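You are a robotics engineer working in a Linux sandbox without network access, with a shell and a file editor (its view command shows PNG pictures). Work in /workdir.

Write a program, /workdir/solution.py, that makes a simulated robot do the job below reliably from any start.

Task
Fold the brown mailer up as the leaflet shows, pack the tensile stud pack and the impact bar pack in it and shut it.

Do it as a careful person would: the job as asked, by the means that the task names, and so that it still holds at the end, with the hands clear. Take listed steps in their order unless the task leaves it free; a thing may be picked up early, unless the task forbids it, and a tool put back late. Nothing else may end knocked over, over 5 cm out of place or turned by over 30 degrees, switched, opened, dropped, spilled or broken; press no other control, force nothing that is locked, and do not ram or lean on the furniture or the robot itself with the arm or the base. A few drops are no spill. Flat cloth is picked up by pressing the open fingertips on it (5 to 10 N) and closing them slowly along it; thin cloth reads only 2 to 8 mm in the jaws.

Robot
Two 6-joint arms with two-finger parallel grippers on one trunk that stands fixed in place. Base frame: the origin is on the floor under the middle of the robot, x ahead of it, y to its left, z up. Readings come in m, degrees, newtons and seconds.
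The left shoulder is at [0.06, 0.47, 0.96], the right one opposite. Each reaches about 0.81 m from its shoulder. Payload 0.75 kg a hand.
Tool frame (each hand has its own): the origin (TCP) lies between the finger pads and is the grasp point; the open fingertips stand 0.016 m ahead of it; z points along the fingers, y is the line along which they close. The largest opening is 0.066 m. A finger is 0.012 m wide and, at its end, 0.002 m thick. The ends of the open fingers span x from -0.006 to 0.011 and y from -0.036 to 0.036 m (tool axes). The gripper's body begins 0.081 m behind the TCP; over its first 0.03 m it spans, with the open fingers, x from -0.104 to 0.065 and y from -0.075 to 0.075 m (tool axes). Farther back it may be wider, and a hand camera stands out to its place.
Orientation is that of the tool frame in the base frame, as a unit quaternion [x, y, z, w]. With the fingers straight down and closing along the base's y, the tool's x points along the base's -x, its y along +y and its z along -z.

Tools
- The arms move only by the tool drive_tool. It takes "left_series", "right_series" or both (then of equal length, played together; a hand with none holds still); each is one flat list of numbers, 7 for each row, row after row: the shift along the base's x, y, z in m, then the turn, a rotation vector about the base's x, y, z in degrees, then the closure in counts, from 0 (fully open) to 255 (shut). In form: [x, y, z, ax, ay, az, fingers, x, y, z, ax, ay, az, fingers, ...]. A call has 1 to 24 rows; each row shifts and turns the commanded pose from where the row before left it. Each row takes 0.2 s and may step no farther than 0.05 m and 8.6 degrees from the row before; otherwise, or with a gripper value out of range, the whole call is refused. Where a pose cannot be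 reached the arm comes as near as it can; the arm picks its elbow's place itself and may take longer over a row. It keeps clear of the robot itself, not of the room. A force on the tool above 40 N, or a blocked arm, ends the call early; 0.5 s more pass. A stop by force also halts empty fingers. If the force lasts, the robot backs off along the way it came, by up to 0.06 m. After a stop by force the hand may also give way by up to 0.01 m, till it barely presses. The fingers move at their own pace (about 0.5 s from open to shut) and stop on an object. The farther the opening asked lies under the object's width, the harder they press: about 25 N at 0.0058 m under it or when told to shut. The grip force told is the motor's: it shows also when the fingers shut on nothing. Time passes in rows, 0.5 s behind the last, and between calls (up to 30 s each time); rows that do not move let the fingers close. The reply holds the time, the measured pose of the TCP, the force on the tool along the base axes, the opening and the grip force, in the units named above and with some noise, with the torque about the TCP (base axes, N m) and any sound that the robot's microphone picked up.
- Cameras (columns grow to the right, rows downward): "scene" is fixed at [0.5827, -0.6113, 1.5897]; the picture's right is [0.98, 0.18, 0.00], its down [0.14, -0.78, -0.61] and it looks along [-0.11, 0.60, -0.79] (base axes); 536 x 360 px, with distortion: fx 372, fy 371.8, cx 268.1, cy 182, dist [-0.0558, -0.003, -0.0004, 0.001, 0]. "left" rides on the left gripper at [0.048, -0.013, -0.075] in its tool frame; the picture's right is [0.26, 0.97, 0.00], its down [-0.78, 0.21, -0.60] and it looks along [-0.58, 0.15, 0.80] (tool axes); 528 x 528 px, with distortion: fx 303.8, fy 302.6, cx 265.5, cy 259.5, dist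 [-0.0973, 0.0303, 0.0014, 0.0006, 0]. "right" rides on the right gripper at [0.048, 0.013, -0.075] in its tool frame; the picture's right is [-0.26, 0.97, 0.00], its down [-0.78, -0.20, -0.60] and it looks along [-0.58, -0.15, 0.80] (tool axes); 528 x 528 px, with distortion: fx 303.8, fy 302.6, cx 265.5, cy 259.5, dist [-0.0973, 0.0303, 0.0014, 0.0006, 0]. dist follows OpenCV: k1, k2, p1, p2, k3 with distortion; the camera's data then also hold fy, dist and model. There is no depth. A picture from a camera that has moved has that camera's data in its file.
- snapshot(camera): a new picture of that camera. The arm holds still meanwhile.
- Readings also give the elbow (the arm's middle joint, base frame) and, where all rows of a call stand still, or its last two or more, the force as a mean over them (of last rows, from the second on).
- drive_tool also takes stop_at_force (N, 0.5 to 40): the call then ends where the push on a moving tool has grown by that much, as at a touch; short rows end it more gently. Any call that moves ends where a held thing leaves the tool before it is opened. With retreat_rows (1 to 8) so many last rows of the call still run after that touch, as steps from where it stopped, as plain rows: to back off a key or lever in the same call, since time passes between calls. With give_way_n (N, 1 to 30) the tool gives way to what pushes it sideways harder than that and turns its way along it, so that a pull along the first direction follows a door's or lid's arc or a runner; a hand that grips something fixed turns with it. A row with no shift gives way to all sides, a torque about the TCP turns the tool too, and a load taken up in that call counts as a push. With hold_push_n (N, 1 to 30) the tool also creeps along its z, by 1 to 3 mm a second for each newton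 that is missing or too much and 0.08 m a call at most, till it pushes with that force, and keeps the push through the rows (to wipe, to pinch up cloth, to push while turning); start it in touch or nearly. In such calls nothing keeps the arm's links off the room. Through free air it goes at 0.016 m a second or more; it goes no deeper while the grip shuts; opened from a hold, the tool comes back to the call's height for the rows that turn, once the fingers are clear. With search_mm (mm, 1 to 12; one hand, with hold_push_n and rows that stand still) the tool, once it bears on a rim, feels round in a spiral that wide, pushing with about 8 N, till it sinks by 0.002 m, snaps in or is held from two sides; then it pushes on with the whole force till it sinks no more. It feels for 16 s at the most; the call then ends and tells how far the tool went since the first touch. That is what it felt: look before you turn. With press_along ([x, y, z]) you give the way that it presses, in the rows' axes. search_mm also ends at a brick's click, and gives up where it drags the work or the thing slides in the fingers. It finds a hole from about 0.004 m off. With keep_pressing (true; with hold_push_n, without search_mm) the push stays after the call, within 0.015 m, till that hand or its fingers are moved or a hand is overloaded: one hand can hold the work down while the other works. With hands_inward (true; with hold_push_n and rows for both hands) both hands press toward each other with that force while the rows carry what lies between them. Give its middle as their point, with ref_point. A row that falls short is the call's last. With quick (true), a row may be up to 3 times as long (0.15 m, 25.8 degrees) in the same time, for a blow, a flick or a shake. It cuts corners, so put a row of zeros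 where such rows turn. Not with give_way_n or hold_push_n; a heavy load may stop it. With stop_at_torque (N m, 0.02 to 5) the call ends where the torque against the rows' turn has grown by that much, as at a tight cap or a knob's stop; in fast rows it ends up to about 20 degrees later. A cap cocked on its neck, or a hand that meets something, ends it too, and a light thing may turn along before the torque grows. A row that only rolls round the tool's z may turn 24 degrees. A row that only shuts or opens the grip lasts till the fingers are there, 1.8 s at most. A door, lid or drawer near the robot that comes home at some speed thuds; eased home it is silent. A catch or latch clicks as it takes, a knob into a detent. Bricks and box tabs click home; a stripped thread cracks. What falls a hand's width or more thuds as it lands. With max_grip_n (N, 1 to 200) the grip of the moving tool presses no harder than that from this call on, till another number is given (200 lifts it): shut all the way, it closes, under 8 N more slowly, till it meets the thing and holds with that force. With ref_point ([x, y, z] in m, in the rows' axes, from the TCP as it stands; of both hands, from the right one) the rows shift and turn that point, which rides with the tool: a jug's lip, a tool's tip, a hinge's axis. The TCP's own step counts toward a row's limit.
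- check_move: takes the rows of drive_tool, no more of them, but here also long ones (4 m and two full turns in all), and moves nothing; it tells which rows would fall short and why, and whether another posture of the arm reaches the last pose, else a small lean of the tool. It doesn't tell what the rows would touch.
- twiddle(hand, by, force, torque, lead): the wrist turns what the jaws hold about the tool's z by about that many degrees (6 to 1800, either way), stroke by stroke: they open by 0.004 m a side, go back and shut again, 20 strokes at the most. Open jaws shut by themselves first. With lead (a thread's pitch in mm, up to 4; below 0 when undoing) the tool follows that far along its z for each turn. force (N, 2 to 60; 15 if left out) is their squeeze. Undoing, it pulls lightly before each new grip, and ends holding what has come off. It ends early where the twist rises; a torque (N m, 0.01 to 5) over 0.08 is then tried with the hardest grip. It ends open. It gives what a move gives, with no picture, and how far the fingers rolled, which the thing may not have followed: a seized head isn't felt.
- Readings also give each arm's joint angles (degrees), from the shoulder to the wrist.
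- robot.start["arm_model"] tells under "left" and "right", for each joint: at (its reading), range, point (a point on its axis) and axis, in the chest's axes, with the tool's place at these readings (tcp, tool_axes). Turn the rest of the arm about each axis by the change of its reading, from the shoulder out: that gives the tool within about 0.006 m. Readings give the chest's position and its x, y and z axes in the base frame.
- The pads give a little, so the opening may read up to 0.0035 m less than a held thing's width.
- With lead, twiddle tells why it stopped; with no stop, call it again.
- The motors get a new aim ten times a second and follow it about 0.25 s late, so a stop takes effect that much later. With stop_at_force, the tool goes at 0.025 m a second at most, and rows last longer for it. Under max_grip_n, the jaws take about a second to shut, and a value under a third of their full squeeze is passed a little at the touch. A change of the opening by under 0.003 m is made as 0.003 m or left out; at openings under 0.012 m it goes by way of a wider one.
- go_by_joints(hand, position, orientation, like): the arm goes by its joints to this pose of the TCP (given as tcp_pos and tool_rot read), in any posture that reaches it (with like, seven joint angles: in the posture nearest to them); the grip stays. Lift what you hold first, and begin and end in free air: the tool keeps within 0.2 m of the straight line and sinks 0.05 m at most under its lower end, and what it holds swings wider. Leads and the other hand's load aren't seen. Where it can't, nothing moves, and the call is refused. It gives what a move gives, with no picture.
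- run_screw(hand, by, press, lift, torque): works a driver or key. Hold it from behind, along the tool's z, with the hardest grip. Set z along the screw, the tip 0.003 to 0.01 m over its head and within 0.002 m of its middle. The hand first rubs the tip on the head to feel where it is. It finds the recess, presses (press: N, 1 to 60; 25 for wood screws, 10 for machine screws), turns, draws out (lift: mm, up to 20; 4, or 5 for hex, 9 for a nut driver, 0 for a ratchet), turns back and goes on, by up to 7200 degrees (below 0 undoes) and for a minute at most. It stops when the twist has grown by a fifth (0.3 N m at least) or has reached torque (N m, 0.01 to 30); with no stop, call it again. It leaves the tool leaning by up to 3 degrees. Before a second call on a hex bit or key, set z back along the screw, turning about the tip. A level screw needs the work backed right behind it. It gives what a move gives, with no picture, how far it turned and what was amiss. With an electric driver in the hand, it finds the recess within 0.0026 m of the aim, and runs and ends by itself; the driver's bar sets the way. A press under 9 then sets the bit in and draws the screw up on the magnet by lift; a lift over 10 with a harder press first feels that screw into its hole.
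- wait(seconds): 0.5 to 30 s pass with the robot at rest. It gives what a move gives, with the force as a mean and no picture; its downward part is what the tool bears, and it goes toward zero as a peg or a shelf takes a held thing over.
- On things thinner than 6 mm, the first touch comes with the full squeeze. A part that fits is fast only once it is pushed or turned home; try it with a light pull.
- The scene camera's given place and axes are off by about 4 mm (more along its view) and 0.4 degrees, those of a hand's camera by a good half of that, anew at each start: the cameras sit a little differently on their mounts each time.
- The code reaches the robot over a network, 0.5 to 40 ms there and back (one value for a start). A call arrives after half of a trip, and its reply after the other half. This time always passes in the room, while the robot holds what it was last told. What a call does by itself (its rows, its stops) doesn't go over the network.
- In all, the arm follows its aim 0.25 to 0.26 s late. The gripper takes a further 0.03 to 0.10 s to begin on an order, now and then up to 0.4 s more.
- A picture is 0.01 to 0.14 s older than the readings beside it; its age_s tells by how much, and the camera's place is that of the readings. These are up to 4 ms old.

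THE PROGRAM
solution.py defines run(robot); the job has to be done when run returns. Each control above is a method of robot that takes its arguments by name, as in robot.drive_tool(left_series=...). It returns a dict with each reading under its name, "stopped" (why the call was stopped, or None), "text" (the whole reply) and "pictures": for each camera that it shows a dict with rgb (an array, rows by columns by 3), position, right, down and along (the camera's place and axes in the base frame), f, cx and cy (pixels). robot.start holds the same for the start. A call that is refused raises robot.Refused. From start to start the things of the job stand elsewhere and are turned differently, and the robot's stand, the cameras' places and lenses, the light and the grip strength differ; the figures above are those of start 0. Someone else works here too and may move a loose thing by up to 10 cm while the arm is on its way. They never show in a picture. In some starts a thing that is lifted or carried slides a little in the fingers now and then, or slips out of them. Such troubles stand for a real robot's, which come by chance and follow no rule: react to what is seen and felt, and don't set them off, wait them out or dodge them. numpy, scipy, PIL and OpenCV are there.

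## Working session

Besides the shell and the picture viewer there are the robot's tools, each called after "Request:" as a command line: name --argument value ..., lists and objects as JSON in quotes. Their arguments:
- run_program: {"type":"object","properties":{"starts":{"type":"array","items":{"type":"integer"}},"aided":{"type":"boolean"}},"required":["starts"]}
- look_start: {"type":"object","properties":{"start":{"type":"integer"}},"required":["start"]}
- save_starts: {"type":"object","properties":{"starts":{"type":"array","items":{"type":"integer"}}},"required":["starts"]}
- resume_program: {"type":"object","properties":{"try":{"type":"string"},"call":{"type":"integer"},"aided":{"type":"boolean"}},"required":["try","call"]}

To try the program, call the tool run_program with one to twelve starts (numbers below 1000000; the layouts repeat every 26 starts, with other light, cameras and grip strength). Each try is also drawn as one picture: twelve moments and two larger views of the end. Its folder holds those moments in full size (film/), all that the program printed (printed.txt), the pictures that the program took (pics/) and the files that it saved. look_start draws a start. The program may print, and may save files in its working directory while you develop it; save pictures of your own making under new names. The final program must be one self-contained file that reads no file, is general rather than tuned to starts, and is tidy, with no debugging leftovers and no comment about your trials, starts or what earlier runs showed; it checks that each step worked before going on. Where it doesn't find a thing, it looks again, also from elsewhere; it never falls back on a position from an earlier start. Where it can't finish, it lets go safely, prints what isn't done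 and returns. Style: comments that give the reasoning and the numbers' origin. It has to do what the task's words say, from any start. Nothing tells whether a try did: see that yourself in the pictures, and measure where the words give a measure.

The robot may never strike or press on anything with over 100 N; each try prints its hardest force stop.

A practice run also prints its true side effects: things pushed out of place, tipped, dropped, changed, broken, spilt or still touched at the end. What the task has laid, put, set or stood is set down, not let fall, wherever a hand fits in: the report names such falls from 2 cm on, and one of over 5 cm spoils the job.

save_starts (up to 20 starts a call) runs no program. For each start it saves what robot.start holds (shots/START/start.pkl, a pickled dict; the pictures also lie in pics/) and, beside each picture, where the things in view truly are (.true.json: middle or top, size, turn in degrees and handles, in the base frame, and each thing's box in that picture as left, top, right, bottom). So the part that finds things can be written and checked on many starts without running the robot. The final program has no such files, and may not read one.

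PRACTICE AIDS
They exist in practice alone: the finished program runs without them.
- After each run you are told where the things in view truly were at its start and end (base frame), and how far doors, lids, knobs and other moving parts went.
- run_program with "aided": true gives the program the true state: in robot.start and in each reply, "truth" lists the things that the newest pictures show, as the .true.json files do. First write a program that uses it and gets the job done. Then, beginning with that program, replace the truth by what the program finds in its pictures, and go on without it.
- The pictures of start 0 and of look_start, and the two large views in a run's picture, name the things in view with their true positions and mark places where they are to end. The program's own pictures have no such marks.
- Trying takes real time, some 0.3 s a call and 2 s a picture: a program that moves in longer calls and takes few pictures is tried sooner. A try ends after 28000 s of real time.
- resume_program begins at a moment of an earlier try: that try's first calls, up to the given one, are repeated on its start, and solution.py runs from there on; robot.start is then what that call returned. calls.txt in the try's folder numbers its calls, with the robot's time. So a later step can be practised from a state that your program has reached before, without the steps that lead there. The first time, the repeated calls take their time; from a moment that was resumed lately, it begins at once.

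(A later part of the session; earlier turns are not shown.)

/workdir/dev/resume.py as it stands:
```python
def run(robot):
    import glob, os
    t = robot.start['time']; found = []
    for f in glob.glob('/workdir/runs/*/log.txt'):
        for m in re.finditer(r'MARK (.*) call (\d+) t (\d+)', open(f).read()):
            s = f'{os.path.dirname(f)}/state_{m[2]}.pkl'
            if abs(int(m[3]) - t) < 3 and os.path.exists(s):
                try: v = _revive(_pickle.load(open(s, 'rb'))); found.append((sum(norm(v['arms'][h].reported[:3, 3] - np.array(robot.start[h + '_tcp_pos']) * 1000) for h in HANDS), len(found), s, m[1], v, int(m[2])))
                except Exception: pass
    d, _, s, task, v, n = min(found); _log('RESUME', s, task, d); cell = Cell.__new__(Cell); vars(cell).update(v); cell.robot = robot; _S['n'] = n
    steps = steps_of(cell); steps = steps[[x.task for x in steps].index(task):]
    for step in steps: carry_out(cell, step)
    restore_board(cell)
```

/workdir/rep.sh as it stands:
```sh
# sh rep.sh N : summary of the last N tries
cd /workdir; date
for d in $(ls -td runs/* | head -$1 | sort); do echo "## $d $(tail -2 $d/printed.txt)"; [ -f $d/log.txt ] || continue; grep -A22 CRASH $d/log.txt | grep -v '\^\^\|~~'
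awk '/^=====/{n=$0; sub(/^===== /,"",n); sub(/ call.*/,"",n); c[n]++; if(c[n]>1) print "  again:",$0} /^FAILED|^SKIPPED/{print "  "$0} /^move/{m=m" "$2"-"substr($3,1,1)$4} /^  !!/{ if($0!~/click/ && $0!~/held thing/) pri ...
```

```bash
cd /workdir && sh rep.sh 12 2>&1 | head -150
```

```text
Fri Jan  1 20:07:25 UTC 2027
## runs/117_start208 The mailer is folded, packed and shut.
  moves: in-t32 aside-i7 in-i5 in-t22 in-i6
  look 732 box [354.5  46.2 -82.7] front=89 back=91 lid=92 tuck=89 lfe=90 lbe=90 low=88 lwt=80 liw=99 lw=87 rfe=90 rbe=90 row=89 rwt=81 riw=99 rw=87
## runs/117_start209 The mailer is folded, packed and shut.
  FAILED 652 stopped in row 6 (right hand): the held thing left the tool ['action:3634', 'fetch:3229', 'carry:2884', 'move:1015', 'move:674', 'drive:603', 'after_stop:626']
  again: ===== pack the impact bar pack call 665 t 1278
  moves: in-t42 nudge-i27 aside-i60 in-i10 in-t47 in-i9 in-i121
  look 807 box [373.7  59.3 -86. ] front=89 back=91 lid=87 tuck=89 lfe=90 lbe=90 low=89 lwt=80 liw=99 lw=87 rfe=90 rbe=90 row=89 rwt=81 riw=99 rw=87
## runs/117_start210 The mailer is folded, packed and shut.
  again: ===== shut the lid call 786 t 1554
  moves: in-t31 nudge-i10 nudge-i7 aside-i11 in-i6 in-t31 in-i10
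  look 800 box [363.3  69.1 -85. ] front=89 back=91 lid=92 tuck=89 lfe=90 lbe=90 low=88 lwt=80 liw=99 lw=85 rfe=90 rbe=90 row=89 rwt=80 riw=99 rw=89
## runs/117_start214 The mailer is folded, packed and shut.
  FAILED 145 the tensile stud pack is not where it was seen ['action:3634', 'fetch:3229', 'carry:2857']
  again: ===== bring the tensile stud pack within reach call 155 t 286
  moves: aside-i6 in-i9 aside-t7 aside-t8 in-t31 in-t35 in-i8
  look 811 box [381.8  70.6 -83.2] front=89 back=91 lid=92 tuck=89 lfe=90 lbe=90 low=89 lwt=81 liw=99 lw=87 rfe=90 rbe=90 row=89 rwt=80 riw=99 rw=88
## runs/117_start215 The mailer is folded, packed and shut.
  again: ===== raise the front wall call 381 t 717
  moves: in-t41 aside-i7 in-i8 in-t47 in-i7
  look 844 box [363.   74.2 -84.4] front=89 back=91 lid=92 tuck=89 lfe=90 lbe=90 low=90 lwt=80 liw=99 lw=85 rfe=90 rbe=90 row=89 rwt=80 riw=99 rw=88
## runs/117_start216 The mailer is folded, packed and shut.
  moves: in-t28 nudge-i37 aside-i35 in-i7 in-t21 in-i6
  look 783 box [373.9  46.5 -82.7] front=89 back=91 lid=92 tuck=89 lfe=90 lbe=90 low=89 lwt=81 liw=99 lw=88 rfe=90 rbe=90 row=89 rwt=80 riw=99 rw=85
## runs/117_start217 The mailer is folded, packed and shut.
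  moves: in-i16 nudge-t9 aside-t29 in-t33 in-t30 in-i18
  look 804 box [390.2  40.4 -83.7] front=88 back=90 lid=92 tuck=89 lfe=90 lbe=90 low=89 lwt=80 liw=99 lw=87 rfe=90 rbe=90 row=90 rwt=81 riw=99 rw=85
## runs/117_start218 The mailer is folded, packed and shut.
  moves: in-t32 aside-i28 in-i4 in-t27 in-i4
  look 747 box [367.5  35.2 -83.4] front=89 back=90 lid=93 tuck=89 lfe=90 lbe=90 low=89 lwt=80 liw=99 lw=87 rfe=90 rbe=90 row=89 rwt=81 riw=99 rw=87
## runs/117_start219 The mailer is folded, packed and shut.
  moves: aside-i22 in-i13 nudge-t50 aside-t2 in-t35 in-t30 in-i20
  look 817 box [379.7  57.2 -82.9] front=89 back=90 lid=91 tuck=89 lfe=90 lbe=90 low=89 lwt=81 liw=99 lw=88 rfe=90 rbe=90 row=89 rwt=80 riw=99 rw=85
## runs/117_start232 The mailer is folded, packed and shut.
  FAILED 185 stopped in row 1 (right hand): the held thing left the tool ['action:3634', 'fetch:3229', 'carry:2884', 'move:1015', 'move:674', 'drive:603', 'after_stop:626']
  again: ===== bring the tensile stud pack within reach call 198 t 339
  FAILED 731 stopped in row 1 (right hand): the held thing left the tool ['action:3634', 'fetch:3229', 'carry:2897', 'grip:1080', 'drive:603', 'after_stop:626']
  again: ===== pack the tensile stud pack call 744 t 1426
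  FAILED 764 stopped in row 3 (right hand): the held thing left the tool ['action:3634', 'fetch:3229', 'carry:2882', 'move:1015', 'move:674', 'drive:603', 'after_stop:626']
  again: ===== pack the tensile stud pack call 794 t 1492
  moves: aside-i6 in-i37 nudge-t52 nudge-t2 aside-t2 aside-i1 aside-t2 in-t28 in-t24 in-t28 in-t24 in-i26
  look 991 box [355.4  37.2 -74.5] front=89 back=91 lid=91 tuck=89 lfe=90 lbe=90 low=88 lwt=80 liw=99 lw=90 rfe=90 rbe=90 row=90 rwt=81 riw=99 rw=91
## runs/117_start278 The mailer is folded, packed and shut.
  FAILED 138 the board does not move ['action:3634', 'make_room:3273', 'repeat_until:58', 'need:41']
  again: ===== make room call 148 t 254
  FAILED 203 the board does not move ['action:3634', 'make_room:3273', 'repeat_until:58', 'need:41']
  SKIPPED make room
  again: ===== raise the front wall call 504 t 918
  !! 517 stopped in row 8 (right hand): the force on the tool passed its limit at 40 N (the readings are from after the stop); the commanded pose is n
  FAILED 517 stopped in row 8 (right hand): the force on the tool passed its limit at 40 N (the readings are from after the stop) ['action:3634', 'raise_front:2119', 'follow:1022', 'move:1015', 'move:674', 'drive:603', '
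  again: ===== raise the front wall call 550 t 1030
  again: ===== raise the front wall call 576 t 1120
  moves: aside-i1 in-i3 aside-t3 in-t29 in-t18 in-i8
  look 1079 box [352.2  64.2 -89.3] front=89 back=90 lid=92 tuck=89 lfe=90 lbe=90 low=88 lwt=80 liw=99 lw=87 rfe=90 rbe=90 row=90 rwt=81 riw=99 rw=88
## runs/117_start304 The mailer is folded, packed and shut.
  again: ===== fold the right ears in call 459 t 899
  moves: aside-i1 in-i2 aside-t5 in-t29 in-t23 in-i9
  look 900 box [351.7  69.  -86.8] front=89 back=88 lid=93 tuck=89 lfe=90 lbe=90 low=89 lwt=81 liw=99 lw=90 rfe=90 rbe=90 row=90 rwt=81 riw=99 rw=89
```

```bash
cd /workdir && cat mk.sh rep.sh && ls && ls -t tries 2>/dev/null | head -15
```

```text
# sh mk.sh [probe|resume]
cd /workdir; cat src/*.py > solution.py
[ -n "$1" ] && cat dev/probe.py >> solution.py
[ "$1" = resume ] && cat dev/resume.py >> solution.py
python -m py_compile solution.py; wc -l solution.py
# sh rep.sh N : summary of the last N tries
cd /workdir; date
for d in $(ls -td runs/* | head -$1 | sort); do echo "## $d $(tail -2 $d/printed.txt)"; [ -f $d/log.txt ] || continue; grep -A22 CRASH $d/log.txt | grep -v '\^\^\|~~'
awk '/^=====/{n=$0; sub(/^===== /,"",n); sub(/ call.*/,"",n); c[n]++; if(c[n]>1) print "  again:",$0} /^FAILED|^SKIPPED/{print "  "$0} /^move/{m=m" "$2"-"substr($3,1,1)$4} /^  !!/{ if($0!~/click/ && $0!~/held thing/) print substr($0,1,150)} END{print "  moves:"m}' $d/log.txt | cut -c1-220; grep -A1 "  look" $d/log.txt | tail -2 | grep "look\|TRUE" | cut -c1-330; done
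__pycache__
b.sh
crop.sh
dev
ed.py
l.sh
last.sh
lg.sh
log.txt
mk.sh
mont.py
old
pics
rep.sh
runs
shots
solution.py
src
start0
sum.sh
view
```

```bash
cd /workdir && ls runs/117_start278 | head; grep -n "=====\|FAILED\|SKIPPED\|!!" runs/117_start278/log.txt | cut -c1-200 | head -80; sed -n '/def make_room/,/^def /p' src/j_job.py src/h_packs.py src/g_placing.py | head -90
```

```text
calls.txt
film
film.png
log.txt
pics
printed.txt
solution.py
state_1013.pkl
state_1064.pkl
state_213.pkl
42:===== make room call 83 t 164
89:FAILED 138 the board does not move ['action:3634', 'make_room:3273', 'repeat_until:58', 'need:41']
99:===== make room call 148 t 254
146:FAILED 203 the board does not move ['action:3634', 'make_room:3273', 'repeat_until:58', 'need:41']
156:SKIPPED make room
158:===== bring the impact bar pack within reach call 213 t 343
189:===== bring the tensile stud pack within reach call 244 t 394
237:===== loosen the front wall call 294 t 471
291:===== raise the back wall call 349 t 569
411:===== raise the front wall call 475 t 825
438:===== raise the front wall call 504 t 918
450:  !! 517 stopped in row 8 (right hand): the force on the tool passed its limit at 40 N (the readings are from after the stop); the commanded pose is now the measured one
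452:FAILED 517 stopped in row 8 (right hand): the force on the tool passed its limit at 40 N (the readings are from after the stop) ['action:3634', 'raise_front:2119', 'follow:1022', 'move:1015', 'mov
456:  !! 521 stopped in row 6 (right hand): the held thing left the tool; the commanded pose is now the measured one
489:===== raise the front wall call 550 t 1030
513:===== raise the front wall call 576 t 1120
556:===== fold the right ears in call 621 t 1250
612:===== fold the left ears in call 680 t 1396
651:===== roll the right wall in call 720 t 1508
731:  !! 802 None heard: click, click
741:===== roll the left wall in call 809 t 1657
787:  !! 856 None heard: click, click
816:===== pack the tensile stud pack call 884 t 1799
863:===== pack the impact bar pack call 936 t 1871
898:===== fold the wings in call 971 t 1921
940:===== tuck the flap in call 1013 t 2034
975:  !! 1051 stopped in row 5 (right hand): the held thing left the tool; the commanded pose is now the measured one
988:===== shut the lid call 1064 t 2147
def make_room(cell):
    downs = iter((3, 5, 7))

    def push():
        before = cell.board
        push_board(cell, lambda way: folding_room(shift(way) @ before),
                   BOARD_PUSH - distance(before, cell.board_home), next(downs))
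        pushed = shift((cell.board - before)[:3, 3])
        for pack in cell.packs:
            pack.pose = pushed @ pack.pose
            see_pack(cell, pack)  # this also shows where the board has truly got to
        cell.board_pushed = cell.board_pushed + (cell.board - before)[:3, 3]
        look(cell, slack=40)

    repeat_until(partial(room_made, cell), push, 3, 'the board does not move')


def restore_board(cell):
```

View /workdir/runs/117_start278/film.png

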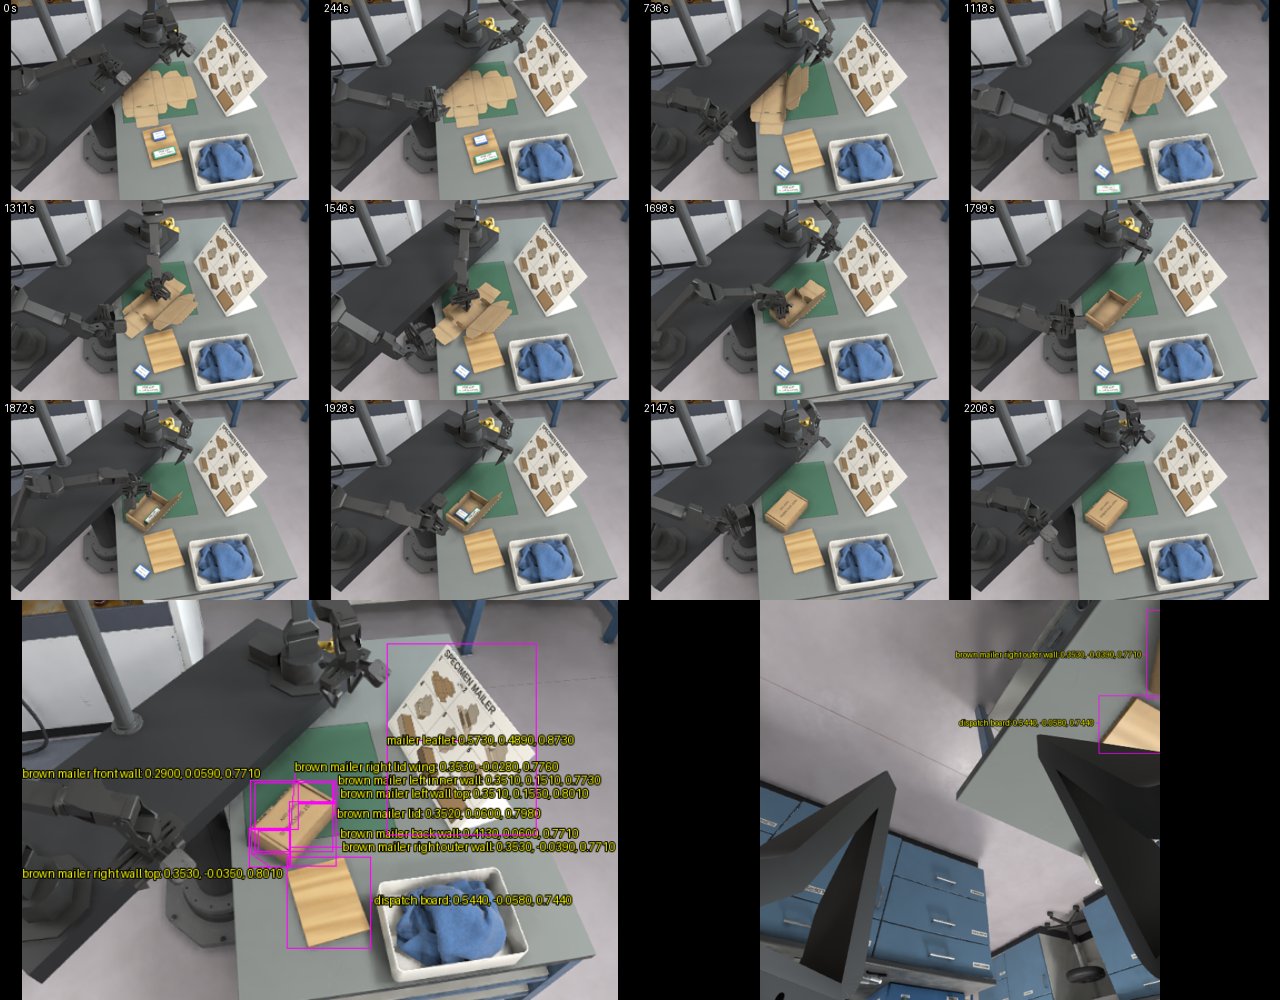

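```bash
cd /workdir && sed -n 1,160p runs/117_start278/log.txt | cut -c1-230
```

```text
3 survey:1693<take_stock:3553 l [326.3 298.9 262.6] e[ 0.8 -1.1 -0. ] F[-0.4  0.4 -0.6] w66 r [ 325.1 -299.2  263. ] e[-0.4  0.8  0.4] F[ 0.4 -0.2 -0.7] w66
5 travel:1048<gather_views:1648<survey:1700 l [-52.   47.   96.3] e[-0.8  0.7 -0.2] F[-0.2 -0.3  0.7] w66
8 travel:1048<gather_views:1648<survey:1700 l [-95.4 135.  160.1] e[-0.2 -1.5 60.3] F[ 26.4   3.9 -37.2] w66
9 travel:1048<gather_views:1648<survey:1700 l [-95.2 135.5 100.8] e[ 0. -1.  1.] F[-0.2  0.2 -1.4] w66
12 travel:1048<gather_views:1648<survey:1700 l [-99.3  64.  147.7] e[-81.2 117.8  12.1] F[-355.6 -180.9 -319.8] w66
13 travel:1048<gather_views:1648<survey:1700 l [-18.5 -55.4 135.9] e[-0.4 -1.6  0.3] F[-1.   1.4  0.1] w66
16 travel:1048<gather_views:1648<survey:1700 l [-15.7 -31.6 195.3] e[  8.6  -3.3 -16.5] F[ 51.  -20.5 -54. ] w66
17 travel:1048<gather_views:1648<survey:1700 l [-23.3 -28.1 211.9] e[1.  0.2 0.1] F[-0.3 -0.3  0.5] w66
20 travel:1048<gather_views:1648<survey:1700 l [ 76.5 159.  141.3] e[-0.4  0.4 -1.3] F[1.2 0.2 0.6] w66
23 travel:1048<gather_views:1648<survey:1700 l [  57.2 -111.5  144. ] e[-0.2  0.1  0.5] F[ 1.1 -0.8  0.1] w66
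26 travel:1048<gather_views:1648<survey:1700 l [-35.2 131.3 107. ] e[ 13.8 -16.9   1. ] F[27.9 30.7 35.4] w66
27 travel:1048<gather_views:1648<survey:1700 l [-48.9 148.5 106.6] e[0.1 0.4 0.5] F[0.6 0.3 0.7] w66
30 travel:1048<gather_views:1648<survey:1700 l [-44.5  28.9 124.6] e[-15.3  57.4 -24.2] F[ 24.3 -38.8 -89.1] w66
31 travel:1048<gather_views:1648<survey:1700 l [-28.9 -27.4 148.5] e[ 0.4  1.1 -0.3] F[-1.9 -0.2  5.9] w66
34 travel:1048<gather_views:1648<survey:1700 l [ 95.1 -23.1 170.9] e[-1.7 -0.9 -0.8] F[0.7 0.2 2.1] w66
37 travel:1048<gather_views:1652<survey:1700 l [-19.  158.3 262. ] e[ 16.7 -10.5  -0.6] F[  2.6   6.2 -11.9] w66
38 travel:1048<gather_views:1652<survey:1700 l [-34.2 168.9 263.6] e[1.4 0.2 1. ] F[-0.4 -0.1 -1.9] w66
39 travel:1048<gather_views:1648<survey:1700 r [238.3  10.4 132. ] e[ 13.8 -29.9  30.7] F[-4.9 24.4 11.5] w66
40 travel:1048<gather_views:1648<survey:1700 r [226.   40.2 101.8] e[ 1.5 -0.1  0.5] F[-0.3  0.3  0.3] w66
43 travel:1048<gather_views:1648<survey:1700 r [194.2 -62.9 110.4] e[-1.   0.2 -0.1] F[ 2.2 -6.3  2.9] w66
46 travel:1048<gather_views:1648<survey:1700 r [ 24.1 -66.5 154.1] e[ 40.1 -31.7  15.7] F[ -43.    51.5 -177.6] w66
47 travel:1048<gather_views:1648<survey:1700 r [-13.5 -32.9 139.9] e[2.5 1.9 1.5] F[-1.6  1.7 -1.4] w66
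50 travel:1048<gather_views:1648<survey:1700 r [ 73.1 -73.6 152.2] e[-16.2  49.3   6.4] F[-27.9  55.6  44.4] w66
51 travel:1048<gather_views:1648<survey:1700 r [  88.  -123.7  145.3] e[-1.4 -0.9 -0.6] F[ 1.3 -1.9  2. ] w66
54 travel:1048<gather_views:1648<survey:1700 r [ 57.4 -67.8 193.1] e[ 1.1 -0.3 -1.8] F[-0.  -0.3 -0.6] w66
57 travel:1048<gather_views:1648<survey:1700 r [-14.2 -35.2 139.4] e[0.3 0.8 1.1] F[-1.5  2.2 -0.6] w66
60 travel:1048<gather_views:1648<survey:1700 r [189.   34.1 152.5] e[0.6 0.2 0.7] F[-0.3  0.7 -0.5] w66
63 travel:1048<gather_views:1648<survey:1700 r [ 170.3 -101.7  108. ] e[ 0.7 -2.3 -1.3] F[-1.2  3.3 -0. ] w66
66 travel:1048<gather_views:1648<survey:1700 r [129.5 -64.3  82.9] e[ 0.2 -1.4 -0.6] F[ 1.1 -2.1  4.6] w66
67 travel:1048<gather_views:1648<survey:1700 r [129.6 -63.7  82.2] e[ 0.3 -0.8 -1.3] F[ 0.6 -1.5  2. ] w66
70 travel:1048<gather_views:1652<survey:1700 r [ 385.2 -258.8  260.3] e[-0.6 -0.6 -2.3] F[ 0.2 -0.2  3.4] w66
72 travel:1048<view_pack:2710<see_pack:2734 r [351.   18.9 111. ] e[0.  1.2 1.9] F[ 0.   0.6 -0.7] w66
  see ten [561. -65. 756.] 56 in box [382.  61.  15.] mat [398.  -9.  17.] board [524. -37.  53.] None
75 travel:1048<view_pack:2710<see_pack:2734 r [350.2  18.2 109.6] e[0.6 0.5 0.5] F[-0.2 -0.  -1.5] w66
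  see imp [485.  -7. 756.] 53 in box [288.  48.  15.] mat [305. -22.  16.] board [524. -37.  53.] None
78 travel:1048<go_to_lookout:1471<look:1514 l [-45.8 153.  265.4] e[-0.9 -0.1 -1.3] F[0.4 0.5 1.1] w66
79 travel:1048<go_to_lookout:1471<look:1514 r [188.3 -72.  205.1] e[0.5 1.  1. ] F[ 0.4 -1.8 -0.3] w66
    share track 0.94 611 [245.9 160.  -44.6]
    share track 0.94 611 [246.  160.1 -44.5]
  look 83 box [246.  160.1 -44.5] 
MARK make room call 83 t 164
===== make room call 83 t 164
84 travel:1048<park:1052<push_board:3251 l [-41.1 155.2 263. ] e[ 0.4 -0.3  0.1] F[-0.6 -0.2 -0.9] w66
85 travel:1048<arrive:1065<push_along:2940 r [227.9  39.5  56.7] e[-0.2 -0.4  1.1] F[-0.2  1.7 -1.3] w0
86 arrive:1067<push_along:2940<push_board:3255 r [224.9  39.9  17.2] e[-0.2  0.4  0.6] F[ 0.1 -0.4  0.1] w0
87 push_along:2942<push_board:3255<push:3264 r [226.8  39.1   0.5] e[-2.3 -1.  -0.1] F[ 2.1 -1.  -1.9] w0
88 push_along:2942<push_board:3255<push:3264 r [254.6  43.6   0.5] e[-9.2 -1.1 -0.1] F[ 3.1  1.3 -2.4] w0
89 push_along:2942<push_board:3255<push:3264 r [263.5  43.8  54.6] e[ 0.8 -0.7 -1. ] F[-0.  -1.5  1.1] w0
90 travel:1048<view_pack:2710<see_pack:2734 r [407.4  49.4 114.8] e[ 1.5 -0.5 -0.3] F[-0.5 -1.   1. ] w66
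  see ten [584. -80. 756.] 54 in box [410.  66.  15.] mat [426.  -4.  16.] board [545. -53.  54.] None
93 travel:1048<view_pack:2710<see_pack:2734 r [331.2  37.8 115.5] e[-1.1  0.3  0.4] F[ 0.2 -2.5  2.1] w66
  see imp [506. -24. 756.] 54 in box [314.  51.  15.] mat [331. -19.  16.] board [545. -52.  54.] None
96 travel:1048<go_to_lookout:1471<look:1514 l [-45.3 153.1 266.4] e[-0.4 -0.  -0.3] F[ 1.2  0.5 -0.3] w66
97 travel:1048<go_to_lookout:1471<look:1514 r [188.  -72.2 204.1] e[ 0.2  0.7 -0. ] F[-0.8  2.6 -0.3] w66
    share track 0.94 609 [246.  160.4 -44.5]
    share track 0.95 608 [245.9 160.4 -44.5]
  look 101 box [245.9 160.4 -44.5] 
102 travel:1048<park:1052<push_board:3251 l [-40.8 155.5 263.1] e[0.2 0.1 0.3] F[-0.5 -0.2 -0.3] w66
103 travel:1048<arrive:1065<push_along:2940 r [254.   41.7  55.5] e[-0.6 -0.4 -0.1] F[-0.1  2.1 -1.7] w0
104 arrive:1067<push_along:2940<push_board:3255 r [251.   41.2  16. ] e[-0.7 -0.5 -0.6] F[ 0.3 -1.9  1.4] w0
105 push_along:2942<push_board:3255<push:3264 r [251.6  40.7   0.5] e[-4.  -1.5 -0.1] F[ 1.7  6.  -8.5] w0
106 push_along:2942<push_board:3255<push:3264 r [251.8  41.    0.5] e[-12.3  -2.5  -0.1] F[ 3.5  3.4 -5.7] w0
107 push_along:2942<push_board:3255<push:3264 r [263.1  43.5  54.9] e[-0.1  0.2 -0.7] F[-0.1  1.2 -0.4] w0
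108 travel:1048<view_pack:2710<see_pack:2734 r [407.   50.9 114.1] e[-0.9 -0.2 -1. ] F[-0.  -1.5  0.7] w66
  see ten [584. -81. 756.] 54 in box [410.  65.  15.] mat [426.  -4.  16.] board [545. -53.  54.] None
111 travel:1048<view_pack:2710<see_pack:2734 r [332.4  36.9 116.1] e[-0.4  0.6  1. ] F[-0.1 -2.4 -0.4] w66
  see imp [506. -24. 756.] 54 in box [315.  50.  15.] mat [331. -19.  16.] board [545. -53.  54.] None
114 travel:1048<go_to_lookout:1471<look:1514 l [-44.6 152.5 265.8] e[ 0.1 -0.7 -0.8] F[0.2 1.2 1.9] w66
115 travel:1048<go_to_lookout:1471<look:1514 r [187.7 -72.1 204.5] e[0.  1.1 0.3] F[-0.9  2.5 -3.9] w66
    share track 0.95 610 [246.2 160.3 -44.5]
    share track 0.94 610 [246.2 160.3 -44.5]
  look 119 box [246.2 160.3 -44.5] 
120 travel:1048<park:1052<push_board:3251 l [-41.8 155.6 262.3] e[-0.5  0.3 -0.5] F[-1.5 -0.6  2. ] w66
121 travel:1048<arrive:1065<push_along:2940 r [253.3  41.4  56.5] e[-1.4 -0.3  0.9] F[ 0.6 -3.3  2.7] w0
122 arrive:1067<push_along:2940<push_board:3255 r [251.5  42.9  17.6] e[-0.2  1.6  1. ] F[ 0.1 -0.6 -0.4] w0
123 settle:1059<arrive:1068<push_along:2940 r [250.9  41.6  17.1] e[-0.8  0.3  0.5] F[-0.   1.7 -1.8] w0
124 push_along:2942<push_board:3255<push:3264 r [251.8  36.6   0.3] e[-3.9 -5.3 -0.3] F[  1.5   8.8 -11.4] w0
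125 push_along:2942<push_board:3255<push:3264 r [2.518e+02 3.680e+01 2.000e-01] e[-12.2  -6.3  -0.4] F[  3.1   9.  -10.6] w0
126 push_along:2942<push_board:3255<push:3264 r [264.   42.1  54.7] e[ 1.  -0.8 -0.9] F[-0.4  2.6 -1.5] w0
127 travel:1048<view_pack:2710<see_pack:2734 r [408.9  49.6 114.6] e[ 1.4 -1.  -0.4] F[-0.1  0.7 -0. ] w66
  see ten [584. -80. 756.] 54 in box [410.  65.  15.] mat [426.  -4.  16.] board [545. -53.  54.] None
130 travel:1048<view_pack:2710<see_pack:2734 r [332.1  36.3 115.7] e[-0.4  0.1  0.6] F[ 0.1  1.7 -1.1] w66
  see imp [506. -24. 756.] 54 in box [315.  51.  15.] mat [331. -19.  16.] board [545. -53.  54.] None
133 travel:1048<go_to_lookout:1471<look:1514 l [-44.8 153.1 266.5] e[-0.1 -0.1 -0.2] F[ 1.3  0.6 -0.6] w66
134 travel:1048<go_to_lookout:1471<look:1514 r [187.2 -73.  204. ] e[-0.5  0.2 -0.2] F[-0.2  1.1 -0.2] w66
    share track 0.94 607 [246.1 160.5 -44.5]
    share track 0.95 607 [246.1 160.5 -44.5]
  look 138 box [246.1 160.5 -44.5] 
FAILED 138 the board does not move ['action:3634', 'make_room:3273', 'repeat_until:58', 'need:41']
139 free:3513<let_go:3520<let_go:3631 l [-43.7 153.8 266.6] e[ 0.4  0.3 -0.3] F[-0.1 -0.2 -0.2] w66
140 leave:1075<free:3516<let_go:3520 l [-45.8 202.  317.2] e[-0.8 -0.2  0.1] F[-0.8 -0.6  0.9] w66
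141 free:3513<let_go:3520<let_go:3631 r [187.3 -73.9 203.9] e[ 0.  0. -0.] F[ 0.  -0.1 -0. ] w66
142 leave:1075<free:3516<let_go:3520 r [ 225.5 -116.6  243.4] e[ 0.4  0.4 -0.7] F[ 0.5 -3.2 -2.2] w66
143 travel:1048<go_to_lookout:1471<look:1514 l [-44.9 153.2 267.4] e[-0.1  0.   0.7] F[ 0.7 -0.  -1. ] w66
144 travel:1048<go_to_lookout:1471<look:1514 r [187.6 -72.6 204.9] e[-0.2  0.4  0.7] F[-0.4  1.4 -1.8] w66
    share track 0.93 609 [245.9 160.3 -44.4]
    share track 0.94 610 [245.8 160.3 -44.4]
  look 148 box [245.8 160.3 -44.4] 
===== make room call 148 t 254
149 travel:1048<park:1052<push_board:3251 l [-40.7 154.9 263.2] e[ 0.2 -0.7  0.4] F[-0.1  0.2 -0.4] w66
150 travel:1048<arrive:1065<push_along:2940 r [255.4  41.9  55.8] e[0.3 0.1 0.2] F[ 0.2 -1.9  1.9] w0
151 arrive:1067<push_along:2940<push_board:3255 r [252.3  41.1  18. ] e[ 0.2 -0.3  1.4] F[ 0.3 -3.8  2.5] w0
152 settle:1059<arrive:1068<push_along:2940 r [251.9  41.1  15.9] e[-0.2 -0.3 -0.7] F[-0.3  3.8 -2.8] w0
153 push_along:2942<push_board:3255<push:3264 r [252.8  40.4   0.4] e[-3.2 -1.5 -0.2] F[ 1.5  7.3 -7.3] w0
154 push_along:2942<push_board:3255<push:3264 r [255.6  41.9   0.5] e[-8.7 -1.3 -0.1] F[ 2.6  6.3 -6.2] w0
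155 push_along:2942<push_board:3255<push:3264 r [264.7  43.7  56.1] e[1.5 0.7 0.5] F[-0.3  0.6 -0.4] w0
156 travel:1048<view_pack:2710<see_pack:2734 r [408.9  49.8 114.3] e[ 1.3 -0.7 -0.8] F[ 0.1  1.9 -0.6] w66
  see ten [584. -81. 756.] 54 in box [410.  64.  15.] mat [426.  -4.  16.] board [545. -53.  54.] None
159 travel:1048<view_pack:2710<see_pack:2734 r [333.8  36.6 117.2] e[0.9 0.4 2. ] F[-0.1  2.7 -2.4] w66
  see imp [506. -25. 756.] 54 in box [315.  50.  15.] mat [332. -19.  16.] board [545. -53.  54.] None
162 travel:1048<go_to_lookout:1471<look:1514 l [-44.7 153.4 265.9] e[-0.2  0.2 -0.8] F[ 0.8  0.2 -0.4] w66
163 travel:1048<go_to_lookout:1471<look:1514 r [187.4 -72.5 204.3] e[-0.2  0.9  0.1] F[-0.2  0.9  0.9] w66
    share track 0.93 610 [246.1 160.4 -44.5]
    share track 0.95 611 [246.1 160.4 -44.5]
  look 167 box [246.1 160.4 -44.5] 
168 travel:1048<park:1052<push_board:3251 l [-40.7 155.2 262.6] e[ 0.4 -0.  -0.2] F[-1.1 -0.3  0.5] w66
169 travel:1048<arrive:1065<push_along:2940 r [254.4  40.5  55.7] e[-0.7 -1.   0.1] F[ 0.4 -2.8  1.8] w0
170 arrive:1067<push_along:2940<push_board:3255 r [251.9  41.1  16.1] e[-0.2  0.  -0.5] F[-0.3  3.1 -2.4] w0
171 push_along:2942<push_board:3255<push:3264 r [252.3  37.8   0.4] e[-3.8 -3.9 -0.2] F[ 1.4  8.9 -9.8] w0
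172 push_along:2942<push_board:3255<push:3264 r [252.8  39.2   0.4] e[-11.3  -3.6  -0.2] F[ 3.   7.6 -8. ] w0
173 push_along:2942<push_board:3255<push:3264 r [262.8  43.   55. ] e[-0.4  0.3 -0.6] F[-0.1  1.6 -1.5] w0
174 travel:1048<view_pack:2710<see_pack:2734 r [407.7  50.2 114.8] e[ 0.2 -0.4 -0.3] F[-0.1  0.1  0.4] w66
  see ten [584. -81. 756.] 54 in box [410.  65.  15.] mat [426.  -4.  16.] board [545. -53.  54.] None
177 travel:1048<view_pack:2710<see_pack:2734 r [332.2  36.8 115.4] e[-0.6  0.8  0.3] F[0.2 1.2 0.3] w66
  see imp [506. -25. 756.] 54 in box [315.  50.  15.] mat [332. -19.  16.] board [545. -53.  54.] None
180 travel:1048<go_to_lookout:1471<look:1514 l [-44.9 153.  265.6] e[-0.2 -0.1 -1.1] F[-0.5  0.5  2.1] w66
181 travel:1048<go_to_lookout:1471<look:1514 r [187.4 -71.9 203.6] e[-0.3  1.3 -0.6] F[ 1.7 -5.2  2.9] w66
    share track 0.93 612 [246.2 160.1 -44.4]
    share track 0.93 611 [246.2 160.1 -44.4]
  look 185 box [246.2 160.1 -44.4] 
186 travel:1048<park:1052<push_board:3251 l [-41.6 154.6 263.2] e[-0.3 -0.8  0.4] F[ 0.8  0.3 -1.5] w66
187 travel:1048<arrive:1065<push_along:2940 r [256.3  40.9  56. ] e[ 1.1 -0.4  0.4] F[-0.2 -0.4 -0. ] w0
188 arrive:1067<push_along:2940<push_board:3255 r [253.1  40.3  16.3] e[ 0.9 -0.5 -0.3] F[-0.2  0.8  0.5] w0
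189 push_along:2942<push_board:3255<push:3264 r [253.4  36.8   0.3] e[-2.8 -4.6 -0.3] F[ 1.6  5.  -9.3] w0
190 push_along:2942<push_board:3255<push:3264 r [253.4  36.8   0.3] e[-10.6  -5.8  -0.3] F[ 3.1  6.  -7.7] w0
191 push_along:2942<push_board:3255<push:3264 r [264.2  42.9  55.8] e[1.2 0.5 0.2] F[-0.2  0.1 -0.3] w0
192 travel:1048<view_pack:2710<see_pack:2734 r [408.8  50.  117.2] e[ 1.9 -0.4  2.1] F[-0.4 -0.  -0.4] w66
  see ten [584. -81. 756.] 54 in box [410.  65.  15.] mat [427.  -4.  16.] board [545. -53.  54.] None
195 travel:1048<view_pack:2710<see_pack:2734 r [332.6  36.  114. ] e[ 0.2  0.2 -1.2] F[-0.  -2.3  2.6] w66
  see imp [506. -24. 756.] 54 in box [315.  50.  15.] mat [332. -19.  16.] board [545. -53.  54.] None
198 travel:1048<go_to_lookout:1471<look:1514 l [-44.8 152.9 266.4] e[-0.2 -0.3 -0.2] F[0.7 0.8 0.7] w66
199 travel:1048<go_to_lookout:1471<look:1514 r [186.9 -72.5 204.4] e[-0.7  0.8  0.3] F[-0.4  1.2 -4.3] w66
    share track 0.94 609 [246.  160.3 -44.5]
    share track 0.95 609 [246.  160.3 -44.5]
  look 203 box [246.  160.3 -44.5] 
FAILED 203 the board does not move ['action:3634', 'make_room:3273', 'repeat_until:58', 'need:41']
204 free:3513<let_go:3520<let_go:3631 l [-44.1 153.9 266.7] e[0.  0.1 0. ] F[ 0.1 -0.1 -0.3] w66
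205 leave:1075<free:3516<let_go:3520 l [-46.  202.9 315.9] e[-0.9  0.5 -1.1] F[-0.6 -0.6  1.1] w66
206 free:3513<let_go:3520<let_go:3631 r [186.1 -73.  204.1] e[-1.   0.   0.1] F[ 0.8 -1.7  1.1] w66
207 leave:1075<free:3516<let_go:3520 r [ 224.6 -115.5  244. ] e[-0.5  0.7  0.1] F[-0.5  2.1 -2.4] w66
208 travel:1048<go_to_lookout:1471<look:1514 l [-43.5 153.2 267.8] e[ 1.2 -0.   1.1] F[ 0.8  0.7 -0.5] w66
209 travel:1048<go_to_lookout:1471<look:1514 r [187.1 -74.  204.9] e[-0.6 -0.8  0.8] F[-0.5  2.3 -0.1] w66
    share track 0.94 609 [246.1 160.2 -44.5]
    share track 0.95 609 [246.1 160.2 -44.5]
  look 213 box [246.1 160.2 -44.5] 
SKIPPED make room
MARK bring the impact bar pack within reach call 213 t 343
===== bring the impact bar pack within reach call 213 t 343
214 travel:1048<park:1052<fetch:3208 l [-41.1 155.4 262.3] e[ 0.1 -0.  -0.6] F[-1.7 -0.3  2.3] w66
215 travel:1048<view_pack:2710<see_pack:2734 r [336.6  22.2 111.3] e[0.1 0.3 0.9] F[ 0.  -0.6  0.9] w66
```

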